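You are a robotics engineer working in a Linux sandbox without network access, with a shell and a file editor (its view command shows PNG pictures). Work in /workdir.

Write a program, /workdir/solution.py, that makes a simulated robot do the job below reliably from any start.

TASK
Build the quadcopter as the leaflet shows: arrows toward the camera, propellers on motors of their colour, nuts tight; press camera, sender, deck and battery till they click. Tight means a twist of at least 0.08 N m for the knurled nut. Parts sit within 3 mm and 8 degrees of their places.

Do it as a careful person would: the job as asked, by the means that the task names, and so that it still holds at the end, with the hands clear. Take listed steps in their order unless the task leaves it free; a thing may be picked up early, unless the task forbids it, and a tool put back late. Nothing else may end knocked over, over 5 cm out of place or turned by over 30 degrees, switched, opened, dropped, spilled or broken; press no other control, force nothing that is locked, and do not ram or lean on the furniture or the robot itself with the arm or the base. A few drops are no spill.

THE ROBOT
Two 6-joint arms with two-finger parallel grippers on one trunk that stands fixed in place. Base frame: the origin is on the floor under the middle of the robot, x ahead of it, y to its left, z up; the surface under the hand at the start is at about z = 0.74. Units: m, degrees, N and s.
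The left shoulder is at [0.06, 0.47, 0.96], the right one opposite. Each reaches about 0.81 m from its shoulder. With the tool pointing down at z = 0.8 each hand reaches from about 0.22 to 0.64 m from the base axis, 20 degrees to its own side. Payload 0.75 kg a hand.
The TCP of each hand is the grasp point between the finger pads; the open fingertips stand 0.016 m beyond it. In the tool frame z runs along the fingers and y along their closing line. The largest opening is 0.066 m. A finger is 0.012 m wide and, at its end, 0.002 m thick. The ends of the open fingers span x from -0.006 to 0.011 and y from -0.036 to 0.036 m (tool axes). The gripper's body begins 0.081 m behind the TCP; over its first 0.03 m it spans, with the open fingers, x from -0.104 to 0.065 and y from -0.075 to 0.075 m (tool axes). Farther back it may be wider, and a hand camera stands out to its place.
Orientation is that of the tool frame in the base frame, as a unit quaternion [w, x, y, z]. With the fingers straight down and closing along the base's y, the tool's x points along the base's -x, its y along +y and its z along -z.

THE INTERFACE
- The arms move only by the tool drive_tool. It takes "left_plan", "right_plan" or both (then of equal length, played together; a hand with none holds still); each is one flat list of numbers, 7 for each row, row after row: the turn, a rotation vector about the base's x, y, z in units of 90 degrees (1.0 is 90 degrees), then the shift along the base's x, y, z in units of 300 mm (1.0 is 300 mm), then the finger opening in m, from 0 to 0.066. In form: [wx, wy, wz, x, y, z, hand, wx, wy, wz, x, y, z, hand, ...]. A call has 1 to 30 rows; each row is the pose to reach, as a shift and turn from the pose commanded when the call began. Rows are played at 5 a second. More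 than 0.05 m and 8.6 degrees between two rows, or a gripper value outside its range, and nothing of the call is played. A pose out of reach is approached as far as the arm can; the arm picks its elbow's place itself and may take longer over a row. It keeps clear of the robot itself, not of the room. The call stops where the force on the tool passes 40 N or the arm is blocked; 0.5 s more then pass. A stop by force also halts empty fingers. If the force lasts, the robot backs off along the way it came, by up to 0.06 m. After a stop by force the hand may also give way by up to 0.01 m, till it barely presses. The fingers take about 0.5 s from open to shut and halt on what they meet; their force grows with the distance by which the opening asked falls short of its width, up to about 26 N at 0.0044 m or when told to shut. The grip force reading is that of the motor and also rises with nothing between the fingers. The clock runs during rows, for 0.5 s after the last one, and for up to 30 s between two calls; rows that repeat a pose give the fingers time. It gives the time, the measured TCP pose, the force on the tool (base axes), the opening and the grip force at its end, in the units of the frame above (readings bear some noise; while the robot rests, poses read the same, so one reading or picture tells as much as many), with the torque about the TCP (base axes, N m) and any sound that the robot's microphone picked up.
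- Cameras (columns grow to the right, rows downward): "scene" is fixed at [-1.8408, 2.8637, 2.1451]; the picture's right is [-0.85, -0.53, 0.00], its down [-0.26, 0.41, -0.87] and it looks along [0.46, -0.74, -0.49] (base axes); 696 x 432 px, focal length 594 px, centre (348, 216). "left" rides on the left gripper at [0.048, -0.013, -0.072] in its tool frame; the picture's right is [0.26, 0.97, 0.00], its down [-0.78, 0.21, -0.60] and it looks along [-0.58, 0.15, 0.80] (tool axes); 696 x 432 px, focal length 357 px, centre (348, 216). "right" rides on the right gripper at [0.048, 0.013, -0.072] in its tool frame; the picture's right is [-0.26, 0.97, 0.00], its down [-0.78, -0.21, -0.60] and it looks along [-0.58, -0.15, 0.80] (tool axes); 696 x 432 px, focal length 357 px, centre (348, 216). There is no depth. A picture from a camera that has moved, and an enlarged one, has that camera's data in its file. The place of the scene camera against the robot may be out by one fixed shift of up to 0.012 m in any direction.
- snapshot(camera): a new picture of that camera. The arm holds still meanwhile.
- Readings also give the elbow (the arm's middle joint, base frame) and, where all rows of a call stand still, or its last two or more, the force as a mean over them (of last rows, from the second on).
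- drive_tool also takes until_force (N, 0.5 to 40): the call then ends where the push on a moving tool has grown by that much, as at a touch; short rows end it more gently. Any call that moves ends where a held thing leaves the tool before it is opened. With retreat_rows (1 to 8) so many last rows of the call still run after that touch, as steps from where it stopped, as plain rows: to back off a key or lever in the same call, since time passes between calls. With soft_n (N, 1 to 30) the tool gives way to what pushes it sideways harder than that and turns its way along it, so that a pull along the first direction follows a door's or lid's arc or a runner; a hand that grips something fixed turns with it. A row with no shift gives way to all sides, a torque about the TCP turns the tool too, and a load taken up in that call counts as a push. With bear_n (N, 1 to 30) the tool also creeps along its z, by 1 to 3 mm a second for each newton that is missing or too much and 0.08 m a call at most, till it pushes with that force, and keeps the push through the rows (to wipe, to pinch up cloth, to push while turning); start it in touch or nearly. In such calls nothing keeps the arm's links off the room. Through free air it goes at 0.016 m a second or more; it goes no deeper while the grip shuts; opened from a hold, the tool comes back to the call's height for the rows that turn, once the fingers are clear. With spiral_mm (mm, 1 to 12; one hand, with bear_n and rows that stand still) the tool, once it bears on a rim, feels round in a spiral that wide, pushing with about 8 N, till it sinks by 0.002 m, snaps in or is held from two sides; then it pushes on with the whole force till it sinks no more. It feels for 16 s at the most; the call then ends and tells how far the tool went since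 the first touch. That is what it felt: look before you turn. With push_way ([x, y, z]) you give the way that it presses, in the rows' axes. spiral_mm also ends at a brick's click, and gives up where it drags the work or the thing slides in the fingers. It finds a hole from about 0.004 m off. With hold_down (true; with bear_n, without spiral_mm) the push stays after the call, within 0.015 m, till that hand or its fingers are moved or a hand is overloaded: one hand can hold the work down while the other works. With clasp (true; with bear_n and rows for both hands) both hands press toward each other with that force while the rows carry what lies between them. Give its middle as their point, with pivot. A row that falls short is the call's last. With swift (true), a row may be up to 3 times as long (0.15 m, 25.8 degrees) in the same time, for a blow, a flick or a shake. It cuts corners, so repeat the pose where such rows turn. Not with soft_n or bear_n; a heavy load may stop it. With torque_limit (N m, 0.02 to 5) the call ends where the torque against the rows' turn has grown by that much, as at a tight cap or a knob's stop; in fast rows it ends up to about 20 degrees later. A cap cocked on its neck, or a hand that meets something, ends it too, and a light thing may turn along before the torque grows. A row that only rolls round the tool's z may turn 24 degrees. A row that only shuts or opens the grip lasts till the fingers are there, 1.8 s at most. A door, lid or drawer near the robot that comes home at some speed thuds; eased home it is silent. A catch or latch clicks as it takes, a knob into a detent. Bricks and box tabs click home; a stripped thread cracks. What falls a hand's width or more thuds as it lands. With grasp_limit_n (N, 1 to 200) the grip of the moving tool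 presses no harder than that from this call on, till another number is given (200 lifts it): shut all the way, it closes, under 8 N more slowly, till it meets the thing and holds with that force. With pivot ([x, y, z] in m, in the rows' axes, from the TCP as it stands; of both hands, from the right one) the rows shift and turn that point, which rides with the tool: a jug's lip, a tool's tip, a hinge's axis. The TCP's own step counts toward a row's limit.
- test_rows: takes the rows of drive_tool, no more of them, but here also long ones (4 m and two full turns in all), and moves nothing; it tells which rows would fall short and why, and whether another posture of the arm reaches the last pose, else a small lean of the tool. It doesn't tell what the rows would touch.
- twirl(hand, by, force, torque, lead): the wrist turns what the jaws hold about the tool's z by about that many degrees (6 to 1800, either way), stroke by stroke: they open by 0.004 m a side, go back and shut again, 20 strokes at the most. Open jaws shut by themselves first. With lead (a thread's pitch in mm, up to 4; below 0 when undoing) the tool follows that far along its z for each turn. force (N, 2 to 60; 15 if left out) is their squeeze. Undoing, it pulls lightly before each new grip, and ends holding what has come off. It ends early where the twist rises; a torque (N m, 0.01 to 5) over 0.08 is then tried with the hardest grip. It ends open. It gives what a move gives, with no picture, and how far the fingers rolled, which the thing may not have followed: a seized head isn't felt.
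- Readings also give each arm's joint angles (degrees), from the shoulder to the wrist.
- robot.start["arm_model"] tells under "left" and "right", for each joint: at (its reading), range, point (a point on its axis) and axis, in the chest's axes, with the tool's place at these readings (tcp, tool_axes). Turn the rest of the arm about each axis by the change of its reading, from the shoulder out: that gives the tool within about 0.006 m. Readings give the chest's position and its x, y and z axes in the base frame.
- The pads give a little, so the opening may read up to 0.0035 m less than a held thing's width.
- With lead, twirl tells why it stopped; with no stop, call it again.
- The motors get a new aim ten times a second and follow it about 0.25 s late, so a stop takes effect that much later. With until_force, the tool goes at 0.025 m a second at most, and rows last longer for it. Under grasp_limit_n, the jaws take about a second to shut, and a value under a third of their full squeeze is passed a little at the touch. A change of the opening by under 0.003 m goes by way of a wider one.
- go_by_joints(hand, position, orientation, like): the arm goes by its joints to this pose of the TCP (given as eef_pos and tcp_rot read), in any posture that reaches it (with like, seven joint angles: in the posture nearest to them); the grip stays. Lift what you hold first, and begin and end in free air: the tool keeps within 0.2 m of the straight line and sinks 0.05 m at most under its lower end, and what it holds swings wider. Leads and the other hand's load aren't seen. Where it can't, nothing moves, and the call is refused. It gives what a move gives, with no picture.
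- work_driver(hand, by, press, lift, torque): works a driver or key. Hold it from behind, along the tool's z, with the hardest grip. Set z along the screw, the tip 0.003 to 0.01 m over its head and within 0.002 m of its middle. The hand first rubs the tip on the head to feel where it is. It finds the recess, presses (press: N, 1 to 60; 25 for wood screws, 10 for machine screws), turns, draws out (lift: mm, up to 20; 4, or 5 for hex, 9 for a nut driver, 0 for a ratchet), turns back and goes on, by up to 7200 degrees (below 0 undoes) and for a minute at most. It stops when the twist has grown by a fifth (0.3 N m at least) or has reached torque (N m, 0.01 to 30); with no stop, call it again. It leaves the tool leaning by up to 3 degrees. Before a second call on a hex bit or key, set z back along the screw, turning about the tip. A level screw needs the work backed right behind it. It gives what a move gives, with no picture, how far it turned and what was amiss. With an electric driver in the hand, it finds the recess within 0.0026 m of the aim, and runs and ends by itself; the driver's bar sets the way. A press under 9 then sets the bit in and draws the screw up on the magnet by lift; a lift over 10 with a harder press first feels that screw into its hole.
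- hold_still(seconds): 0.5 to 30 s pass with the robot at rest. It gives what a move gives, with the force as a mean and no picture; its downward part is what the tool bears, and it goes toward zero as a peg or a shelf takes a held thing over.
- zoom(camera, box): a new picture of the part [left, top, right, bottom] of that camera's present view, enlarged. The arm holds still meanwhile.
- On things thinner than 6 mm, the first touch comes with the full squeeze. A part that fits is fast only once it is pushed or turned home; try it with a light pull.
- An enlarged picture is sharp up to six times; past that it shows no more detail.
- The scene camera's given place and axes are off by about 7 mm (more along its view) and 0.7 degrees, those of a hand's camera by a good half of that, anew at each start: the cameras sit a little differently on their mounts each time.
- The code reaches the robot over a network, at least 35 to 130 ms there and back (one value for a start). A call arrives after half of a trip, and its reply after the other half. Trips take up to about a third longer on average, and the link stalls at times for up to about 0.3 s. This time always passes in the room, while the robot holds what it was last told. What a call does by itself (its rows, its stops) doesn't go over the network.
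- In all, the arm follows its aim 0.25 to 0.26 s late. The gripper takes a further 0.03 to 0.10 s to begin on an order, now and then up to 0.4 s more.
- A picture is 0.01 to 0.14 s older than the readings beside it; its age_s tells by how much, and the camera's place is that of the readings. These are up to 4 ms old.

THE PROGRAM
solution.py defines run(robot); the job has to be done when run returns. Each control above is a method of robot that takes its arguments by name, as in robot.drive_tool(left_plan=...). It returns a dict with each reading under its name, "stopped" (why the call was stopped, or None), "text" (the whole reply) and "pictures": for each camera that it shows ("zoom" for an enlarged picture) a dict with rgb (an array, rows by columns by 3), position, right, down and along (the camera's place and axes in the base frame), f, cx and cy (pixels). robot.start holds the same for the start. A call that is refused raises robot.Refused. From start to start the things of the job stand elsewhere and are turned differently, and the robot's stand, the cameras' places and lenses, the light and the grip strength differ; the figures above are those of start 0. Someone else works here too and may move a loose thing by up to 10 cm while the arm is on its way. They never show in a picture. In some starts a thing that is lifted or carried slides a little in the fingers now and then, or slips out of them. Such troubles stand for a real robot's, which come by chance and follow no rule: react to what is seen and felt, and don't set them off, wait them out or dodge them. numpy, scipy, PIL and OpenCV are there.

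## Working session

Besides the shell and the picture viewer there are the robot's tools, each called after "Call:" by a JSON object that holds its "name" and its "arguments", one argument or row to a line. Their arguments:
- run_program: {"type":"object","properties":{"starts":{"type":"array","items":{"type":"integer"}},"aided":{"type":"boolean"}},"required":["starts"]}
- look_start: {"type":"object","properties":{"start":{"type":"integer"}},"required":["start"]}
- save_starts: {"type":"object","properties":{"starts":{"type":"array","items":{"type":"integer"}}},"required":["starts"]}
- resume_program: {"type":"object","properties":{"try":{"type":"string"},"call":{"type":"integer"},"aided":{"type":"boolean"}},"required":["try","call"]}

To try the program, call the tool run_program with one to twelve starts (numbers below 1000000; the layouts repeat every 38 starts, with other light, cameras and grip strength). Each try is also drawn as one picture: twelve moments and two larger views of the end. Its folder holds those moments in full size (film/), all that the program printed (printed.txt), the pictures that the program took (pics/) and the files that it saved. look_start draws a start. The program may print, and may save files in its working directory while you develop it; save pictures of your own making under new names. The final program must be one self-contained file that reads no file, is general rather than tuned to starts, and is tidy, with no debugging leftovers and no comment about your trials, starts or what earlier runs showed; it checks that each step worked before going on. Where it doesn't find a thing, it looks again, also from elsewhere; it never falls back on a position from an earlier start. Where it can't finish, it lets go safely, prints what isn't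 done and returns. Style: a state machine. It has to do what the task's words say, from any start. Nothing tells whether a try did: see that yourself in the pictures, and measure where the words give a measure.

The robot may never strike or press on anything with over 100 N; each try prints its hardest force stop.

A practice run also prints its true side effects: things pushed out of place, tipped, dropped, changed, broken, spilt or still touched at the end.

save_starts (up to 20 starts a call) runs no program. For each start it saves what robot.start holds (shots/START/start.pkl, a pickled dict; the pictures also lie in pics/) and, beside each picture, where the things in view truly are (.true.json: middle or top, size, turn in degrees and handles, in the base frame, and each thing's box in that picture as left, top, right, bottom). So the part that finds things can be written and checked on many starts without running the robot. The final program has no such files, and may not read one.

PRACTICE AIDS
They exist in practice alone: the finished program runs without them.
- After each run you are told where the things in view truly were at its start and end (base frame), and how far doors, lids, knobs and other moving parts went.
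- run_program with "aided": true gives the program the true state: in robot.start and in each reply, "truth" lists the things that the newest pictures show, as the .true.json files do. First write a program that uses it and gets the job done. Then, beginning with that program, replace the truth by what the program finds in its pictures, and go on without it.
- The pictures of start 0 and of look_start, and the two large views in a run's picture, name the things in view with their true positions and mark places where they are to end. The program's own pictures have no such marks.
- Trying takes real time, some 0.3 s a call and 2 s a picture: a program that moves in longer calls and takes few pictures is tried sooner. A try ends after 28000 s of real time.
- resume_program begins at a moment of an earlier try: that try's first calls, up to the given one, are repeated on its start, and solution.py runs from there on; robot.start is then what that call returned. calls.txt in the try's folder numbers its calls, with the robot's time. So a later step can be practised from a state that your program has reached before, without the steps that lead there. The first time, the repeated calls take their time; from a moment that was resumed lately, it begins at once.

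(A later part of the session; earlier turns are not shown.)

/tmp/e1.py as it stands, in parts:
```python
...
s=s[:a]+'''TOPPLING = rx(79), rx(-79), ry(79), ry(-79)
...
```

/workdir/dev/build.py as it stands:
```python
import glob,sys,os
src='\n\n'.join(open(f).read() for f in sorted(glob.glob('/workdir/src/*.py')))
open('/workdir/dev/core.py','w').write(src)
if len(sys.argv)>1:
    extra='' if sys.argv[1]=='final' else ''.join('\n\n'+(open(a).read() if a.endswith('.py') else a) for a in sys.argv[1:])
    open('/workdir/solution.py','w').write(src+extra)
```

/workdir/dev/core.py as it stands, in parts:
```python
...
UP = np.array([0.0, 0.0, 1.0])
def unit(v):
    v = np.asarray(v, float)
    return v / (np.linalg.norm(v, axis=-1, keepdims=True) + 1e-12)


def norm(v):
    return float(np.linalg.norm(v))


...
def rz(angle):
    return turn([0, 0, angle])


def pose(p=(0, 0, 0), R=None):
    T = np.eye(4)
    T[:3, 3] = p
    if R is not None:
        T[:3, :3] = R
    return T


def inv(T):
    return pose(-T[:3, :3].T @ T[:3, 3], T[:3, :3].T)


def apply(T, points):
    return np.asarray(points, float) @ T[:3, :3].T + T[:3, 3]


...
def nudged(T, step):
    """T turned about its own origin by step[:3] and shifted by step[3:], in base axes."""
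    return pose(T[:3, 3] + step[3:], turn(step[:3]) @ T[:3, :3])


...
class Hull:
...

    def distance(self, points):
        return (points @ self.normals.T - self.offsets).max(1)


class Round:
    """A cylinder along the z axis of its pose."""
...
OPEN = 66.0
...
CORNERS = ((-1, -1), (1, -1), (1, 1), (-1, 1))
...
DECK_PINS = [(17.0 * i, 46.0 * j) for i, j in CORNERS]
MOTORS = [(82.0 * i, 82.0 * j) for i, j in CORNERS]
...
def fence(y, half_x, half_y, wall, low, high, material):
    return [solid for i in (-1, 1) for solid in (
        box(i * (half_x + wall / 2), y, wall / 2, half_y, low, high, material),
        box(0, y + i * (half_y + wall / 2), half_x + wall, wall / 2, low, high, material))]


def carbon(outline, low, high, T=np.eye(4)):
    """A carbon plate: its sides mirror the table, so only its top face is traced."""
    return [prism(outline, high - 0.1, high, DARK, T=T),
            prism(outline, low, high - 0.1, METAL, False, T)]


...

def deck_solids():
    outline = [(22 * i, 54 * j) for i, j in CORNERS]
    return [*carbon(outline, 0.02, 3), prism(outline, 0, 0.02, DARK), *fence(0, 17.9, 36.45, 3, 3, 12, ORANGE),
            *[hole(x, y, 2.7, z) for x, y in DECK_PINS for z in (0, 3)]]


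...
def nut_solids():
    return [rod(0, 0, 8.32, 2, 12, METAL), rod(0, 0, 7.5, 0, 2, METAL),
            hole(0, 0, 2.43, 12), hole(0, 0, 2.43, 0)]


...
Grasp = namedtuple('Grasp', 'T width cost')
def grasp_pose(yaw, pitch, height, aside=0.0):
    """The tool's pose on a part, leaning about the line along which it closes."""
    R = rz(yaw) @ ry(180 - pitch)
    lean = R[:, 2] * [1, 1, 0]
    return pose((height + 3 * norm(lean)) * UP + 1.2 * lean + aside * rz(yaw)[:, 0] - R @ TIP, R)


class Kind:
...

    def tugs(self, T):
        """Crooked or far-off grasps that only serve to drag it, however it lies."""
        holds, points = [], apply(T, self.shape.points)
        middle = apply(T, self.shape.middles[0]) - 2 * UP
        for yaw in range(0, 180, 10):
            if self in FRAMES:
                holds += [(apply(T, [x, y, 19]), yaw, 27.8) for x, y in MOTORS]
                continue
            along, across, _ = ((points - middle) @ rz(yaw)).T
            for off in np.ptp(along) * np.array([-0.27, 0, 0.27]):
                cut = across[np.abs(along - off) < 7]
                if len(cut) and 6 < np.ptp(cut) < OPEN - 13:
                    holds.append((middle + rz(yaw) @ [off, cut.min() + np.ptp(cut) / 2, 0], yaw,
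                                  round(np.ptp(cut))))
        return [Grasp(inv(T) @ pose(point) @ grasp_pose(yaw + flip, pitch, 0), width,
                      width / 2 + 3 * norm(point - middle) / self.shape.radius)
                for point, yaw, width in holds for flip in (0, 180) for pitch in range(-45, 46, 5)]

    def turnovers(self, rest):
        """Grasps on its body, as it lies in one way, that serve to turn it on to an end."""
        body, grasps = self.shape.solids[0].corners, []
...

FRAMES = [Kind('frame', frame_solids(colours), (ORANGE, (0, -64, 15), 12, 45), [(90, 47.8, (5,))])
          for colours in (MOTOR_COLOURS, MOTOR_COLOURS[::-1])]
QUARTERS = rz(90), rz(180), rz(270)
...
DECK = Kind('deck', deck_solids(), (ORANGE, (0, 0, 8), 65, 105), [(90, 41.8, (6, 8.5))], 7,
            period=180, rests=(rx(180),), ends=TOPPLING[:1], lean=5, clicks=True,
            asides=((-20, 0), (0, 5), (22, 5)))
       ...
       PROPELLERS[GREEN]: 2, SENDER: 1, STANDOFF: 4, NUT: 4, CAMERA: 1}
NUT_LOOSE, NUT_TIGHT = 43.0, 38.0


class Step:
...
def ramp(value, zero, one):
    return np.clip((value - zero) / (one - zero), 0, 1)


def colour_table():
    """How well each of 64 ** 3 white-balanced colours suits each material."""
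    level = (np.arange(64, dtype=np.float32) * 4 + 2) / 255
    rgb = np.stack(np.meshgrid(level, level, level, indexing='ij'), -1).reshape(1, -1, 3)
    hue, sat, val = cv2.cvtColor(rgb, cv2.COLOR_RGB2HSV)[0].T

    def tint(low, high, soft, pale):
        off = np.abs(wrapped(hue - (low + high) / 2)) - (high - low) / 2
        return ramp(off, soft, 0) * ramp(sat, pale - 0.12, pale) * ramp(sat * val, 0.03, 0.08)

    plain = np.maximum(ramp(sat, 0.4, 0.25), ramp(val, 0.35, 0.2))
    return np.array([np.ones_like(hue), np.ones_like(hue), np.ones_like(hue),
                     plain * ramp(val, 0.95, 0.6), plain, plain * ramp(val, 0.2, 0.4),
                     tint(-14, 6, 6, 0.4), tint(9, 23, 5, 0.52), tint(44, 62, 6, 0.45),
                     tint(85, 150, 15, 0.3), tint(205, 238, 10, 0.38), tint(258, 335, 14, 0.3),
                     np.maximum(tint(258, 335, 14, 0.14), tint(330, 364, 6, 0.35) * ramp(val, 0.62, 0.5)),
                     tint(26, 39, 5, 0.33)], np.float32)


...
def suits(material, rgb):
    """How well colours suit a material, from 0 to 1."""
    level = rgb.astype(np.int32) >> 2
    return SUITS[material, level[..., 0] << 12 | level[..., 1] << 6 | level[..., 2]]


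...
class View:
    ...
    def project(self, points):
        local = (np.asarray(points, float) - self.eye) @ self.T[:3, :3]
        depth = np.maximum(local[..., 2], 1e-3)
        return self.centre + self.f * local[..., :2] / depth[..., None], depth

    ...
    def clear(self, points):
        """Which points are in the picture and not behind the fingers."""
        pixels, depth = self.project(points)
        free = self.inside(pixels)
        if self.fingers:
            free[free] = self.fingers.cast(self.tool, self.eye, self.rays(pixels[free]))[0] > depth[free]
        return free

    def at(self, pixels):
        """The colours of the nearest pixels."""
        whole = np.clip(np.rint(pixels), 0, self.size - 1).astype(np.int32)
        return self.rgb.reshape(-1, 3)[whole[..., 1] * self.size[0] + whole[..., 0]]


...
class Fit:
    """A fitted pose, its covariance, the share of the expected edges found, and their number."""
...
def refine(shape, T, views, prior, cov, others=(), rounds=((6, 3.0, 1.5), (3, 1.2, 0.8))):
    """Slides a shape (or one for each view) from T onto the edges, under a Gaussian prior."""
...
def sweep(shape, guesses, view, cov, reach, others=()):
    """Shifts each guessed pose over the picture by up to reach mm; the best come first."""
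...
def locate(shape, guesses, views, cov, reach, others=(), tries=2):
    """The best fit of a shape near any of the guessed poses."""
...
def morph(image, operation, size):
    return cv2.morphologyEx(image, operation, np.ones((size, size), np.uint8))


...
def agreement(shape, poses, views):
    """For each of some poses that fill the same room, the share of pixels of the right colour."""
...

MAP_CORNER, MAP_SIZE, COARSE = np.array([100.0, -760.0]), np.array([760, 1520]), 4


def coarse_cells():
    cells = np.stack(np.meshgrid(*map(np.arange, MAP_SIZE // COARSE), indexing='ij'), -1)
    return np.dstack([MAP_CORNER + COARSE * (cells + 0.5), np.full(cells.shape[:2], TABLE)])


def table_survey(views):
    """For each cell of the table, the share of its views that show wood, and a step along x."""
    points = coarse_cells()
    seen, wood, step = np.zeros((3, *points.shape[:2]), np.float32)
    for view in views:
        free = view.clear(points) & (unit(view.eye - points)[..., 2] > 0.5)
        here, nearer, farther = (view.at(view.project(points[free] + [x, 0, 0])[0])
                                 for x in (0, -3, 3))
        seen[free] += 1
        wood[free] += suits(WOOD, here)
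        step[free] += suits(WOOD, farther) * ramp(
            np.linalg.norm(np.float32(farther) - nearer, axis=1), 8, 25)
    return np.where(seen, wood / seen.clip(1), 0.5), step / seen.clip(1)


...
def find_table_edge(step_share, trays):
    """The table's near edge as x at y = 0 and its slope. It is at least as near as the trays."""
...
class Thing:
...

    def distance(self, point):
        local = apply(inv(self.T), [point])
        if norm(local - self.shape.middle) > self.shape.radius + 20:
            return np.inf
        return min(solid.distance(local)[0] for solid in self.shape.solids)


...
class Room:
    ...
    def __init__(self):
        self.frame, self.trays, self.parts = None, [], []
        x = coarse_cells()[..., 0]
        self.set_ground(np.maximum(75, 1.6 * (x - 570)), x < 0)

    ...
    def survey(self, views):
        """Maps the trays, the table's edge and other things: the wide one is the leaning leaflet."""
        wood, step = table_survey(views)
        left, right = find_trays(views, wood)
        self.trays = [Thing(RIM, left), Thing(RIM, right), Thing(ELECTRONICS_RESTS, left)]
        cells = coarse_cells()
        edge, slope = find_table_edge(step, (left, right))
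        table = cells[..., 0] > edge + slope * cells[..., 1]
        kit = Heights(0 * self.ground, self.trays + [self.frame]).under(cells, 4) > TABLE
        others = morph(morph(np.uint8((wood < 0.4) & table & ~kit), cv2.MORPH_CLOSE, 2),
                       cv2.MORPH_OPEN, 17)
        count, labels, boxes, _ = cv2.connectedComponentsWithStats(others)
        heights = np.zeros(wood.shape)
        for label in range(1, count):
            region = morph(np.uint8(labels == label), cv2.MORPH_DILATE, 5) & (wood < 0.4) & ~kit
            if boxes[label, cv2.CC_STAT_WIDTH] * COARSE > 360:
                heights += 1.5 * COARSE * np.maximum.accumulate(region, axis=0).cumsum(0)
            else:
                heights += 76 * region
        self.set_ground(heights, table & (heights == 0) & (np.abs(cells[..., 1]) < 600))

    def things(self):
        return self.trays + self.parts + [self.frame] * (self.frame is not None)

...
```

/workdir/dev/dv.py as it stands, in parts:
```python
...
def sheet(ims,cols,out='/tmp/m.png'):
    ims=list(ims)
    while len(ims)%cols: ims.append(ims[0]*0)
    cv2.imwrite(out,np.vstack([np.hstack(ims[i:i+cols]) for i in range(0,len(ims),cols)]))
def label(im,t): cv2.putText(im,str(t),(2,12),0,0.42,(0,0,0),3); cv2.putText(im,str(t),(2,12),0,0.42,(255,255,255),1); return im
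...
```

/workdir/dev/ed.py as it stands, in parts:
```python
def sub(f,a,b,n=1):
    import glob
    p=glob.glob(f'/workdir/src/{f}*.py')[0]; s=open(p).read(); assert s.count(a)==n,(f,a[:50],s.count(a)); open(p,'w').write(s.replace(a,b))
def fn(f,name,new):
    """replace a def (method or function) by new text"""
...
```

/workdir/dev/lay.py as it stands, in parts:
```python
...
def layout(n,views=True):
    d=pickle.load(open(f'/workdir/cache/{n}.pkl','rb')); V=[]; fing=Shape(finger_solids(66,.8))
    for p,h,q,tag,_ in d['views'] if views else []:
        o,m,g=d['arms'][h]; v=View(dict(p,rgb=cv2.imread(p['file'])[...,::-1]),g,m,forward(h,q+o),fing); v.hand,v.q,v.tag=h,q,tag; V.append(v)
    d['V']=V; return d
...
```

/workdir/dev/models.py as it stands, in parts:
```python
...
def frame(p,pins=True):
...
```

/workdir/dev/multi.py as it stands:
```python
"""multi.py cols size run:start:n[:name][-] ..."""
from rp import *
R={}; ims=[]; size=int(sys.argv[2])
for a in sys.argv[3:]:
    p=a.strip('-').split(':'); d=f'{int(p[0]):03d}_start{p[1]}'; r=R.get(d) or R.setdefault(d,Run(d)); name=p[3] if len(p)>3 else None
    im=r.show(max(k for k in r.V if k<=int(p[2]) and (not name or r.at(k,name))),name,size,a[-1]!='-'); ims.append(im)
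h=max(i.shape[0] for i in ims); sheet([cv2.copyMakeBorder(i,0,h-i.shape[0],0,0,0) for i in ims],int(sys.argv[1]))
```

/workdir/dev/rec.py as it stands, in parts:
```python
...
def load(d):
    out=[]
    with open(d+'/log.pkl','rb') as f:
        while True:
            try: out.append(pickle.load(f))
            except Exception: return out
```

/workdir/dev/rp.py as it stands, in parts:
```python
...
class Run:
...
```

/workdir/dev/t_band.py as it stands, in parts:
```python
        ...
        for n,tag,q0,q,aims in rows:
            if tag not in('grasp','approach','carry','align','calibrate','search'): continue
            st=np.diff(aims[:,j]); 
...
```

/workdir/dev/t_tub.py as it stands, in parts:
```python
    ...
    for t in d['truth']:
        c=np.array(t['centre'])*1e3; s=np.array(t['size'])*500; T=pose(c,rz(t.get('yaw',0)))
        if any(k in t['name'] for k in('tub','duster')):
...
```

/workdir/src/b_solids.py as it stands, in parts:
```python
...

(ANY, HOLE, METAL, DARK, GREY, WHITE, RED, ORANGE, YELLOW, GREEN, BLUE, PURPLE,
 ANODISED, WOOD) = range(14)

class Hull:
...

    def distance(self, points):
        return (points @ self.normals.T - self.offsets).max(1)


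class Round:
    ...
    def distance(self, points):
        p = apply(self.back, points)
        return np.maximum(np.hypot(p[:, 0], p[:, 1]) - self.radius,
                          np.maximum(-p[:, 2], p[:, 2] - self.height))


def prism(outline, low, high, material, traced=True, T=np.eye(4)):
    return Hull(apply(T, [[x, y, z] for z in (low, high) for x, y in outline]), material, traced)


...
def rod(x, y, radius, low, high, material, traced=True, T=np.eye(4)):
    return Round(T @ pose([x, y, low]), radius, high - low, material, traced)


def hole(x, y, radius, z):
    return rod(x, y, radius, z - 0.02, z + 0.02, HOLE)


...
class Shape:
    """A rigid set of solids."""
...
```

View /tmp/m.png

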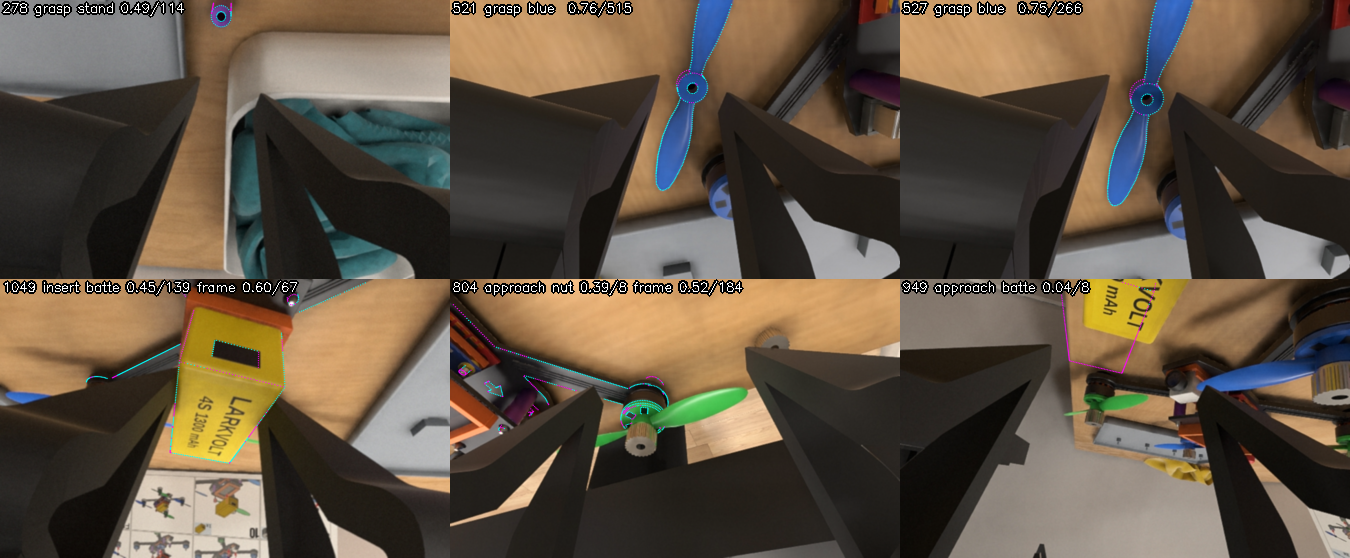

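```bash
cd /workdir/dev; sed -i "s/np.array(t\['size'\])\*500/np.array(t.get('size',[1,1,1]))*500/" t_tub.py
(python t_tub.py $(seq 0 2 23) > /tmp/a.txt 2>&1 & python t_tub.py $(seq 1 2 23) > /tmp/b.txt 2>&1; wait); sort -n /tmp/a.txt /tmp/b.txt | head -30; python -c "
from dv import *
sheet([cv2.imread(f'/tmp/tub{n}.png') for n in range(24)],4)" 2>&1 | tail -1
```

```text
0 ry tub h70 [-58.   5.   6.  13.] duster h1000 [-59. -59. 146. 217.]
1 ry tub h70 [-71.  -5.  17.  25.]
2 ry tub h70 [-59.  -8.   8.  12.]
3 ry tub h70 [-32.   7.  11.  18.]
4 ry tub h70 [-24.  -1.   3.   7.]
5 ry tub h70 [-76.   2.  17.  28.] duster h1000 [-59. -59. 142. 217.]
6 duster h1000 [-59. -59. 133. 217.]
7 ry tub h70 [-65.  -3.  11.  18.] duster h1000 [-100. -100.  133.  202.]
8 ry tub h70 [-59.  -8.   4.   6.]
9 ry tub h70 [-46.  10.  11.  23.]
10 ry tub h70 [-71.  -1.   9.  18.] duster h1000 [-59. -59. 154. 217.]
11 ry tub h70 [-71. -11.   9.  19.] duster h1000 [-59. -59. 148. 217.]
12 ry tub h70 [-63. -10.   6.  17.]
13 ry tub h70 [-55. -12.   2.   9.]
14 ry tub h70 [-52.   3.   9.  13.] duster h1000 [ -9.  -9. 198. 267.]
15 ry tub h70 [-78.  -1.  13.  17.] duster h1000 [-59. -59. 155. 217.]
16
17 ry tub h70 [-71.  -3.   9.   9.]
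18 ry tub h70 [-63.  -6.   5.  11.]
19 ry tub h70 [-59.  -9.   6.  14.] duster h1000 [-59. -59. 148. 217.]
20 ry tub h70 [-67.   4.   8.  13.] duster h1000 [-59. -59. 167. 217.]
21 duster h1000 [-28.  -9. 163. 233.]
22 ry tub h70 [-71.  -6.  10.  13.]
23 duster h1000 [-59. -59. 186. 221.]
```

View /tmp/m.png

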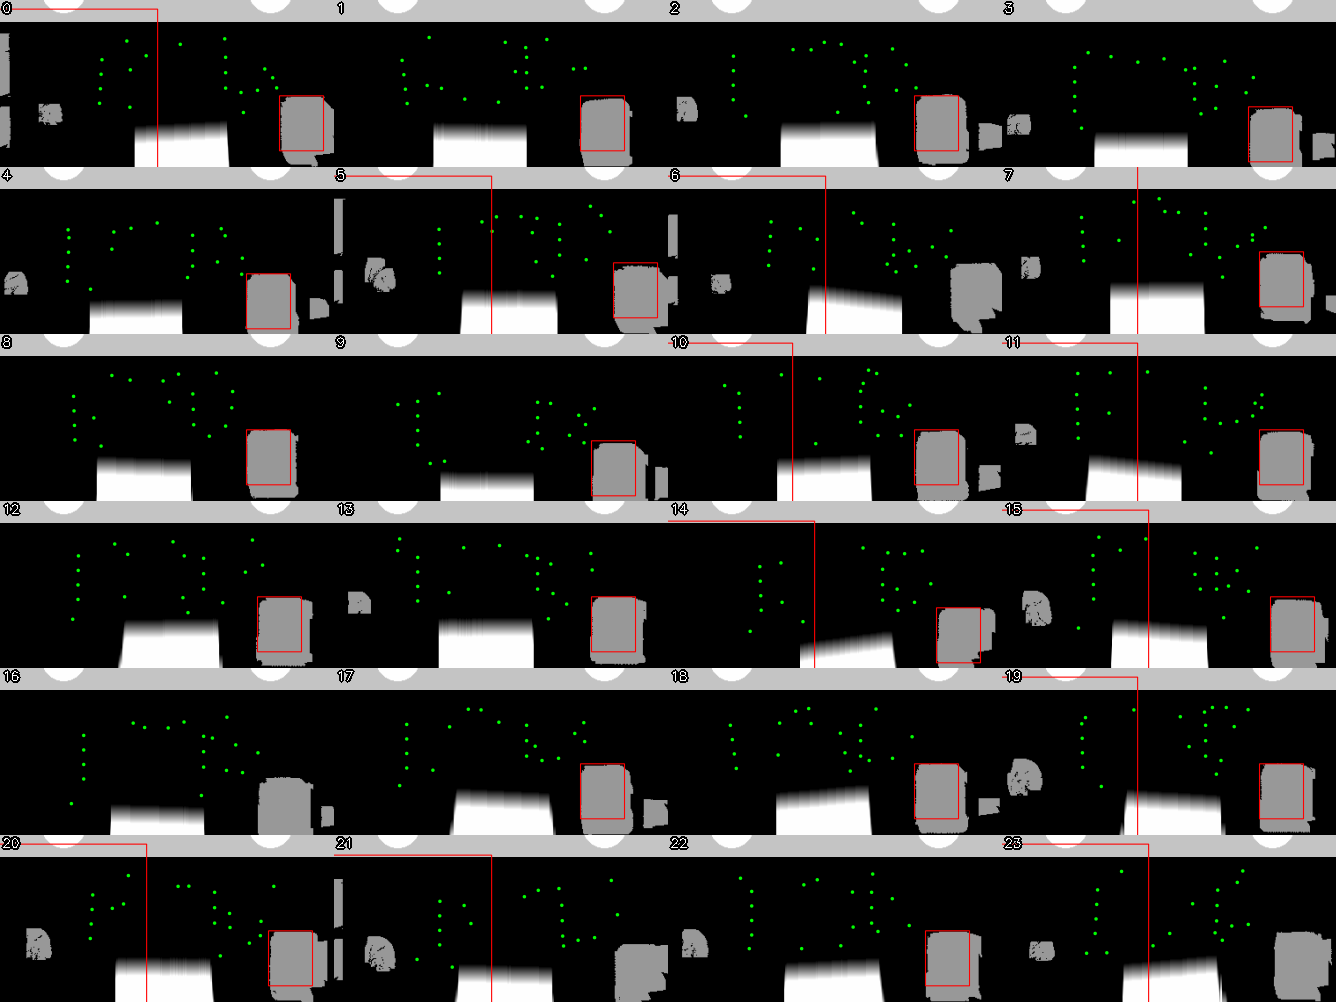

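```bash
cd /workdir/dev; cat > t_tub2.py <<'E'
from lay import *
import core
from rp import Run
def share(V,z):
    P=coarse_cells()+z*UP; seen,wood=np.zeros((2,*P.shape[:2]))
    for v in V:
        f=v.clear(P)&(unit(v.eye-P)[...,2]>0.5); seen[f]+=1; wood[f]+=suits(WOOD,v.at(v.project(P[f])[0]))
    return np.where(seen,wood/seen.clip(1),0.5)
ims=[]
for n in (4,1,5,9,3,31,11,10):
    d=layout(n); t=[t for t in d['truth'] if 'tub' in t['name']][0]
    c=np.array(t['centre'])*1e3; s=np.array(t['size'])*500; T=pose(c,rz(t.get('yaw',0))); C=apply(T,[(i*s[0],j*s[1],0) for i,j in CORNERS])
    for z in(0,70):
        im=cv2.cvtColor(np.uint8(share(d['V'],z)*255).repeat(4,0).repeat(4,1),cv2.COLOR_GRAY2BGR); cv2.polylines(im,[np.int32((C[:,:2]-MAP_CORNER)[:,::-1])],True,(0,0,255),1)
        i,j=(C[0,:2]-MAP_CORNER).astype(int); ims.append(label(im[i-100:i+150,j-100:j+230].copy(),f'{n} z{z}'))
sheet(ims,4)
E
python t_tub2.py 2>&1 | tail -3
```

```text
(no output)
```

View /tmp/m.png

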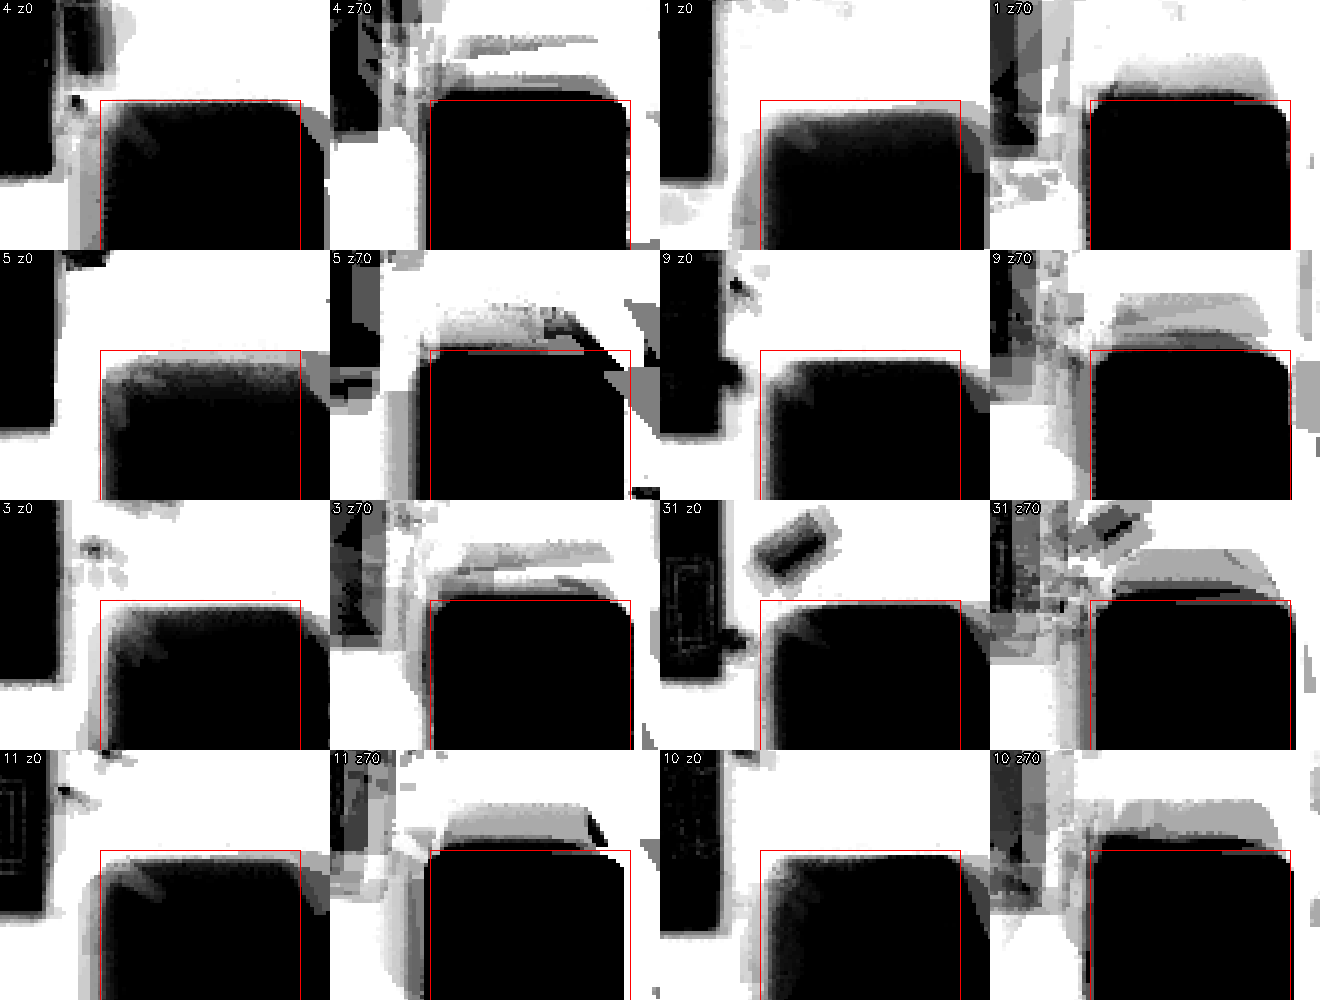

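```bash
cd /workdir/dev; cat ed.py
python - <<'E'
from ed import *
sub('b',"(ANY, HOLE, METAL, DARK, GREY, WHITE, RED, ORANGE, YELLOW, GREEN, BLUE, PURPLE,\n ANODISED, WOOD) = range(14)","(ANY, HOLE, METAL, STEEL, DARK, GREY, WHITE, RED, ORANGE, YELLOW, GREEN, BLUE, PURPLE,\n ANODISED, WOOD) = range(15)")
sub('d',"    return np.array([np.ones_like(hue), np.ones_like(hue), np.ones_like(hue),\n","    return np.array([*np.ones((3, len(hue))), np.maximum(plain, tint(15, 45, 10, 0.25)),\n")
sub('c',"""    return [rod(0, 0, 8.32, 2, 12, METAL), rod(0, 0, 7.5, 0, 2, METAL),
            hole(0, 0, 2.43, 12), hole(0, 0, 2.43, 0)]""","""    return [rod(0, 0, 8.32, 2, 11.99, METAL), rod(0, 0, 7.5, 0.01, 2, METAL), rod(0, 0, 7, 0, 12, STEEL, False),
            hole(0, 0, 2.43, 12), hole(0, 0, 2.43, 0)]""")
fn('c','deck_solids','''def deck_solids(z=0):
    outline = [(22 * i, 54 * j) for i, j in CORNERS]
    return [*carbon(outline, z + 0.02, z + 3), prism(outline, z, z + 0.02, DARK),
            *fence(0, 17.9, 36.45, 3, z + 3, z + 12, ORANGE),
            *[hole(x, y, 2.7, z + level) for x, y in DECK_PINS for level in (0, 3)]]
''')
sub('c',"[(90, 47.8, (5,))])\n          for colours","[(90, 47.8, (5,))],\n               quality=0.33) for colours")
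fn('c','tugs','''    def tugs(self, T):
        """Crooked or far-off grasps across parallel sides that only serve to drag it, however it lies."""
        holds, middle = [], apply(T, self.shape.middles[0]) - 2 * UP
        across = np.arange(-40.0, 41)
        for yaw in range(0, 180, 10):
            if self in FRAMES:
                holds += [(apply(T, [x, y, 19]), yaw, 27.8, 0) for x, y in MOTORS]
                continue
            for off in self.shape.radius * np.array([-0.4, 0, 0.4]):
                lines = np.array([(off + x, y, 0) for x in (-5, 5) for y in across]) @ rz(yaw).T
                inside = self.shape.distance(apply(inv(T), middle + lines)).reshape(2, -1) < 0.6
                if inside.any(1).all():
                    ends = np.array([across[line][[0, -1]] for line in inside])
                    skew = ends[1] - ends[0]
                    if np.ptp(skew) < 2 and np.abs(skew).max() < 7 and np.ptp(ends) < OPEN - 13:
                        holds.append((middle + rz(yaw) @ [off, ends.mean(), 0], yaw, np.ptp(ends),
                                      np.abs(skew).sum() + 2 * abs(np.sign(off))))
        return [Grasp(inv(T) @ pose(point) @ grasp_pose(yaw + flip, pitch, 0), width, cost)
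                for point, yaw, width, cost in holds for flip in (0, 180) for pitch in range(-55, 56, 5)]
''')
sub('c',"NUT_LOOSE, NUT_TIGHT = 43.0, 38.0\n","""BLADE_HOLDS = [Grasp(grasp_pose(yaw, pitch, -2, aside), 13, 0)
               for yaw in (0, 180) for pitch in range(-40, 41, 5) for aside in (-48, 48)]
NUT_LOOSE, NUT_TIGHT, THREAD = 43.0, 38.0, 0.8
""")
fn('h','table_survey','''def table_survey(views, height=0):
    """For each cell so high over the table, the share of its views that show wood, and a step along x."""
    points = coarse_cells() + height * UP
    seen, wood, step = np.zeros((3, *points.shape[:2]), np.float32)
    for view in views:
        free = view.clear(points) & (unit(view.eye - points)[..., 2] > 0.5)
        here, nearer, farther = (view.at(view.project(points[free] + [x, 0, 0])[0])
                                 for x in (0, -3, 3))
        seen[free] += 1
        wood[free] += suits(WOOD, here)
        step[free] += suits(WOOD, farther) * ramp(
            np.linalg.norm(np.float32(farther) - nearer, axis=1), 8, 25)
    return np.where(seen, wood / seen.clip(1), 0.5), step / seen.clip(1)
''')
sub('h',"                heights += 76 * region\n","                heights += (TUB + 6) * (region | morph(region, cv2.MORPH_DILATE, 13) & overhung)\n")
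sub('h',"        heights = np.zeros(wood.shape)\n","        heights, overhung = np.zeros(wood.shape), table_survey(views, TUB)[0] < 0.04\n")
sub('h',"np.array([760, 1520]), 4\n","np.array([760, 1520]), 4\nTUB = 70  # the height of the tub, and of anything else that is not of the kit\n")
sub('h',"""        edge, slope = find_table_edge(step, (left, right))
        table = cells[..., 0] > edge + slope * cells[..., 1]
""","""        self.edge = find_table_edge(step, (left, right))
        table = self.from_edge(cells) > 0
""")
sub('h',"        self.frame, self.trays, self.parts = None, [], []\n","        self.frame, self.trays, self.parts, self.edge = None, [], [], (0, 0)\n")
sub('h',"    def things(self):\n","""    def from_edge(self, points):
        return points[..., 0] - self.edge[0] - self.edge[1] * points[..., 1]

    def things(self):
""")
fn('h','distance','''    def distance(self, point):
        if norm(point - self.middle) > self.shape.radius + 20:
            return np.inf
        return self.shape.distance(apply(inv(self.T), [point]))[0]
''')
fn('h','around','''    def mount(self, part, seat):
        """Lets a part ride on the frame. The deck hides so much of it that the two are seen as one."""
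        part.seat, part.T = seat, self.frame.T @ seat
        if part.kind is DECK:
            self.frame.shape = Shape(self.frame.shape.solids + deck_solids(seat[2, 3]))

    def around(self, thing):
        """The shapes and poses of what may hide a thing."""
        return [(other.shape, other.T) for other in self.things()
                if other is not thing and (other.kind is not DECK or other.seat is None)
                and norm(other.middle - thing.middle) < other.shape.radius + thing.shape.radius + 30]
''')
E
sed -n 88,150p ../src/b_solids.py; cat ../runs/02[13]_*/out.txt | grep sounds | awk '{print $2,$3}' | sed 's/\[.*//' | sort | uniq -c | sort -rn | head
```

```text
def sub(f,a,b,n=1):
    import glob
    p=glob.glob(f'/workdir/src/{f}*.py')[0]; s=open(p).read(); assert s.count(a)==n,(f,a[:50],s.count(a)); open(p,'w').write(s.replace(a,b))
def fn(f,name,new):
    """replace a def (method or function) by new text"""
    import glob,re
    p=glob.glob(f'/workdir/src/{f}*.py')[0]; L=open(p).read().split('\n'); I=[i for i,l in enumerate(L) if re.match(rf'\s*(def|class) {name}\b',l)]; assert len(I)==1,(name,I)
    i=I[0]; ind=len(L[i])-len(L[i].lstrip()); j=i+1
    while j<len(L) and (not L[j].strip() or len(L[j])-len(L[j].lstrip())>ind): j+=1
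    while not L[j-1].strip(): j-=1
    open(p,'w').write('\n'.join(L[:i]+(new.strip('\n').split('\n') if new else [])+L[j+(not new)*(1+(ind==0)):]))


def prism(outline, low, high, material, traced=True, T=np.eye(4)):
    return Hull(apply(T, [[x, y, z] for z in (low, high) for x, y in outline]), material, traced)


def box(x, y, half_x, half_y, low, high, material, traced=True, T=np.eye(4)):
    outline = [(x + i * half_x, y + j * half_y) for i, j in ((-1, -1), (1, -1), (1, 1), (-1, 1))]
    return prism(outline, low, high, material, traced, T)


def rod(x, y, radius, low, high, material, traced=True, T=np.eye(4)):
    return Round(T @ pose([x, y, low]), radius, high - low, material, traced)


def hole(x, y, radius, z):
    return rod(x, y, radius, z - 0.02, z + 0.02, HOLE)


def arrow(tip, neck, tail, head, stem, z):
    return [prism([(0, tip), (head, neck), (-head, neck)], z - 0.5, z + 0.02, WHITE),
            box(0, (neck + tail) / 2, stem, (tail - neck) / 2, z - 0.5, z + 0.02, WHITE)]


class Shape:
    """A rigid set of solids."""

    def __init__(self, solids):
        self.solids = solids
        self.corners = np.concatenate([s.corners for s in solids])
        self.middle = (self.corners.min(0) + self.corners.max(0)) / 2
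        self.radius = np.linalg.norm(self.corners - self.middle, axis=1).max()
        self.middles = np.array([(s.corners.min(0) + s.corners.max(0)) / 2 for s in solids])
        self.radii = np.array([np.linalg.norm(s.corners - m, axis=1).max() + 0.1
                               for s, m in zip(solids, self.middles)])

    def points(self):
        """Points along the edges, some millimetres apart."""
        points = np.concatenate([self.corners] + [s.samples[:, 0] for s in self.solids])
        points = points[np.argsort(points[:, 2], kind='stable')]
        return points[np.unique(points // 7, axis=0, return_index=True)[1]]

    def edges(self, eye):
        """All edge samples, and the solid that each belongs to."""
        parts = [(s.edges(eye), i) for i, s in enumerate(self.solids) if s.traced]
        return (np.concatenate([e for e, _ in parts]),
                np.concatenate([np.full(len(e), i) for e, i in parts]))

    def cast(self, T, eye, rays):
        """Depth, solid, material and normal of the first hit of each ray, with the shape at T."""
        eye, rays = apply(inv(T), eye), rays @ T[:3, :3]
        depth, solid = np.full(len(rays), np.inf), np.full(len(rays), -1)
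        normal = np.zeros((len(rays), 3))
        toward = self.middles - eye
        near = (toward ** 2).sum(1) - (unit(rays) @ toward.T) ** 2 < self.radii ** 2
        for i in np.flatnonzero(near.any(0)):
            which = np.flatnonzero(near[:, i])
            d, n = self.solids[i].hit(eye, rays[which])
            nearer = d < depth[which]
            which = which[nearer]
            depth[which], solid[which], normal[which] = d[nearer], i, n[nearer]
        return depth, solid, np.array([s.material for s in self.solids] + [ANY])[solid], normal
    297 F 
     89 snap F
```

```bash
cd /workdir/dev; python - <<'E'
from ed import *
sub('b','''    def edges(self, eye):
        """All edge samples''','''    def distance(self, points):
        return np.min([solid.distance(points) for solid in self.solids], axis=0)

    def edges(self, eye):
        """All edge samples''')
fn('d','locate','''def locate(shape, guesses, views, cov, reach, others=()):
    """The best fit of a shape near any of the guessed poses."""
    best = Fit(guesses[0], cov)
    for rank, (_, T, guess) in enumerate(sweep(shape, guesses, views[0], cov, reach, others)[:4]):
        if rank < 2 or best.quality < 0.45:
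            best = max(best, refine(shape, T, views, guess, cov, others), key=lambda fit: fit.quality)
    if best.quality < 0.45:
        wider = refine(shape, best.T, views, guesses[0], cov, others, ((16, 8, 3), (6, 3, 1.5), (3, 1.2, 0.8)))
        best = wider if wider.quality > best.quality + 0.05 else best
    return best
''')
E
python build.py; cat > t_re.py <<'E'
"""re-run logged single-view wide fits with the present code"""
from rp import *
import time
Q={}
for d in sys.argv[1:]:
    r=Run(d); F=r.kinds['frame']; FD=Shape(F.shape.solids+deck_solids(39))
    for f in r.fits:
        if len(f['views'])>1 or f['reach']<5 or f['tag'] in('survey','calibrate'): continue
        K=r.kinds[f['fit']]; v=r.view(f['views'][0]); S=K.shape; oth=f['others']; T=f['guess']; reach=f['reach']
        if K is F and any(a=='deck' and norm((P-T@pose([0,0,39]))[:3,3])<4 for a,P in oth): S=FD; oth=[o for o in oth if o[0]!='deck']
        if K is F and f['q']>0.5 and S is not FD: continue
        oth=[(r.kinds[a].shape,P) for a,P in oth]
        count=0 if reach<=6 or not K.period else 3 if K is F else 1
        turns=sorted(np.linspace(-1,1,2*count+1)*reach/2.5*(count>0),key=abs); t0=time.time()
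        g=locate(S,[nudged(T,[0,0,a,0,0,0]) for a in turns],[v],f['cov'],reach,oth); t1=time.time()
        Q.setdefault(f['fit']+'+deck'*(S is FD)+'/ly'*int(abs(T[2,2])<0.8),[]).append((f['q'],g.quality,g.support,agreement(S,[g.T],[v])[0],norm((g.T-f['T'])[:3,3]),t1-t0,d[1:].replace('_start',':')+f":{v.n}",f['tag']))
pickle.dump(Q,open(f'/tmp/re_{sys.argv[1]}.pkl','wb'))
E
rm -f /tmp/re_*; time (python t_re.py 023_start2 023_start3 023_start4 022_start0 022_start8 & python t_re.py 023_start14 023_start16 023_start31 023_start7 022_start5; wait) 2>&1 | tail -5
cat > t_re2.py <<'E'
import pickle,glob,numpy as np
Q={}
for f in glob.glob('/tmp/re_*'):
    for k,v in pickle.load(open(f,'rb')).items(): Q.setdefault(k,[]).extend(v)
pc=lambda a:'/'.join(f'{100*x:.0f}' for x in np.percentile(a,[0,10,50]))
for k,v in sorted(Q.items()):
    a=np.array([x[:6] for x in v]); g=a[a[:,1]>0.25]
    if len(g): print(f'{k:16}{len(a):4} old',pc(g[:,0]),'new',pc(g[:,1]),'agree',pc(g[:,3]),f'sup {g[:,2].min():.0f} t {a[:,5].mean():.2f}')
    b=[f'{x[6]} {x[7][:4]} {x[0]:.2f}>{x[1]:.2f}/{x[2]:.0f} a{x[3]:.2f} d{x[4]:.0f}' for x in v if x[1]>0.25 and (x[3]<0.7 or x[4]>2.5 or x[1]<(0.5 if 'nut' in k else 0.35))]
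    if b: print('     ',' | '.join(b[:22]))
E
python t_re2.py
```

```text
battery           26 old 32/46/60 new 40/47/60 agree 88/92/95 sup 110 t 0.04
      23:4:930 appr 0.32>0.51/170 a0.93 d5
battery/ly        13 old 26/32/42 new 27/32/45 agree 37/53/71 sup 84 t 0.05
      22:0:291 appr 0.46>0.47/99 a0.55 d0 | 22:0:293 gras 0.35>0.39/103 a0.37 d2 | 22:0:297 gras 0.34>0.33/84 a0.53 d1 | 22:0:301 appr 0.46>0.46/97 a0.59 d1 | 22:0:348 insp 0.39>0.43/112 a0.73 d3 | 22:0:350 appr 0.26>0.27/97 a0.70 d1 | 22:0:369 insp 0.32>0.32/115 a0.70 d0
blue propeller    61 old 9/69/80 new 25/72/80 agree 85/95/97 sup 51 t 0.07
      23:31:496 inse 0.14>0.25/51 a0.85 d3 | 23:31:502 inse 0.09>0.71/112 a0.96 d5 | 23:31:509 insp 0.32>0.67/175 a0.97 d7
camera            21 old 58/61/74 new 58/60/74 agree 86/89/95 sup 91 t 0.03
deck              22 old 51/54/63 new 52/54/62 agree 91/95/97 sup 372 t 0.07
flight board      30 old 15/43/52 new 25/43/56 agree 76/80/83 sup 101 t 0.08
      22:5:340 appr 0.15>0.25/113 a0.83 d3 | 22:5:366 appr 0.17>0.26/124 a0.78 d4
frame             15 old 40/41/47 new 38/41/47 agree 44/57/79 sup 71 t 0.09
      23:3:131 insp 0.47>0.47/249 a0.56 d0 | 23:4:134 alig 0.40>0.38/71 a0.44 d0 | 23:4:149 insp 0.47>0.47/263 a0.58 d0 | 23:4:161 alig 0.49>0.49/140 a0.69 d0
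frame+deck       380 old 10/40/52 new 28/43/53 agree 26/54/80 sup 40 t 0.14
      23:14:872 alig 0.56>0.55/111 a0.61 d0 | 23:16:481 gras 0.32>0.60/148 a1.00 d3 | 23:16:483 set_ 0.56>0.57/140 a1.00 d6 | 23:16:584 alig 0.70>0.67/40 a0.73 d3 | 23:16:712 gras 0.42>0.60/147 a1.00 d4 | 23:16:714 set_ 0.26>0.30/75 a1.00 d2 | 23:16:972 alig 0.62>0.56/70 a0.40 d0 | 23:16:994 insp 0.54>0.46/126 a0.37 d0 | 23:16:1000 chec 0.57>0.54/209 a0.53 d0 | 23:16:1003 chec 0.58>0.56/217 a0.54 d0 | 23:16:997 chec 0.50>0.45/199 a0.54 d0 | 23:16:1005 chec 0.53>0.49/265 a0.65 d0 | 23:16:1000 chec 0.57>0.55/215 a0.53 d0 | 23:16:1003 chec 0.59>0.55/215 a0.54 d0 | 23:16:1003 chec 0.56>0.55/221 a0.54 d0 | 23:16:997 chec 0.48>0.46/209 a0.54 d0 | 23:16:1000 chec 0.56>0.55/215 a0.53 d0 | 23:16:997 chec 0.49>0.47/211 a0.54 d0 | 23:16:1000 chec 0.57>0.55/215 a0.53 d0 | 23:16:1003 chec 0.57>0.56/217 a0.54 d0 | 23:16:1005 chec 0.53>0.50/258 a0.65 d0 | 23:16:1003 chec 0.57>0.58/215 a0.54 d0
green propeller   36 old 66/69/74 new 65/68/74 agree 92/96/99 sup 167 t 0.05
nut              130 old 18/33/75 new 26/33/75 agree 12/100/100 sup 7 t 0.02
      23:14:645 insp 0.33>0.29/30 a0.16 d2 | 23:14:648 appr 0.36>0.33/35 a0.12 d1 | 23:14:992 appr 0.32>0.32/49 a0.94 d1 | 23:14:1140 appr 0.29>0.30/31 a1.00 d1 | 23:31:807 appr 0.36>0.37/38 a1.00 d0 | 23:31:985 appr 0.26>0.27/19 a1.00 d0 | 23:31:987 appr 0.41>0.41/31 a1.00 d0 | 23:31:1006 insp 0.35>0.35/50 a1.00 d0 | 23:2:787 insp 0.24>0.26/28 a0.15 d6 | 23:3:819 appr 0.29>0.28/30 a1.00 d0 | 23:3:821 appr 0.35>0.36/53 a1.00 d1 | 23:3:823 appr 0.49>0.48/68 a1.00 d2 | 23:3:845 appr 0.33>0.33/35 a1.00 d0 | 23:3:847 appr 0.30>0.26/36 a1.00 d1 | 23:3:856 gras 0.29>0.26/37 a1.00 d0 | 23:3:861 appr 0.30>0.31/44 a1.00 d0 | 23:3:863 appr 0.34>0.35/37 a1.00 d0 | 23:3:865 appr 0.25>0.26/38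 a1.00 d0 | 23:3:865 appr 0.18>0.31/46 a1.00 d32 | 22:8:133 insp 0.47>0.46/66 a1.00 d0
nut/ly            38 old 25/36/58 new 25/44/57 agree 100/100/100 sup 22 t 0.02
      22:5:126 appr 0.50>0.50/51 a1.00 d0 | 23:2:973 appr 0.34>0.33/31 a1.00 d0 | 23:3:914 appr 0.49>0.50/62 a1.00 d0 | 22:0:186 insp 0.43>0.43/54 a1.00 d0 | 22:0:188 appr 0.25>0.25/24 a1.00 d0 | 22:0:237 insp 0.31>0.47/44 a1.00 d3 | 22:8:115 appr 0.34>0.35/33 a1.00 d0
power board       20 old 46/48/55 new 32/32/55 agree 38/40/88 sup 97 t 0.07
      22:8:187 appr 0.52>0.32/118 a0.40 d0 | 22:8:216 appr 0.46>0.33/97 a0.40 d1 | 22:8:230 appr 0.52>0.32/108 a0.39 d0 | 22:8:247 appr 0.51>0.32/110 a0.38 d0 | 22:8:249 appr 0.54>0.40/282 a0.49 d0
sender            21 old 52/53/62 new 51/53/62 agree 85/87/92 sup 82 t 0.04
sender/ly         14 old 11/12/16 new 59/60/63 agree 87/89/95 sup 47 t 0.04
      22:8:339 appr 0.16>0.65/56 a0.88 d15 | 22:8:339 appr 0.11>0.65/49 a1.00 d36 | 22:8:350 appr 0.17>0.68/53 a1.00 d15 | 22:8:350 appr 0.16>0.69/47 a1.00 d15 | 22:8:361 appr 0.16>0.62/59 a0.87 d15 | 22:8:361 appr 0.12>0.63/51 a0.95 d16 | 22:8:372 appr 0.17>0.60/56 a0.96 d15 | 22:8:372 appr 0.13>0.59/56 a0.96 d34 | 22:8:383 appr 0.18>0.63/56 a0.93 d15 | 22:8:383 appr 0.12>0.63/48 a0.93 d16 | 22:8:394 appr 0.18>0.63/57 a0.90 d15 | 22:8:394 appr 0.14>0.63/54 a0.96 d15
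spacer            14 old 66/67/82 new 66/67/82 agree 86/97/99 sup 221 t 0.04
standoff          64 old 37/46/61 new 36/46/60 agree 64/78/86 sup 41 t 0.02
      23:16:347 insp 0.51>0.52/55 a0.64 d0
standoff/ly        1 old 73/73/73 new 72/72/72 agree 98/98/98 sup 95 t 0.02
real	0m57.053s
user	1m49.539s
sys	0m0.671s
```

```bash
cd /workdir/dev; python multi.py 6 225 23:3:819:nut 23:3:821:nut 23:3:823:nut 23:3:845:nut 23:3:861:nut 23:3:865:nut 23:31:807:nut 23:31:985:nut 23:31:987:nut 23:31:1006:nut 23:2:973:nut 22:8:115:nut 22:0:188:nut 23:3:902:nut 23:3:914:nut 23:3:933:nut 23:3:935:nut 23:31:502:prop
```

```text
(no output)
```

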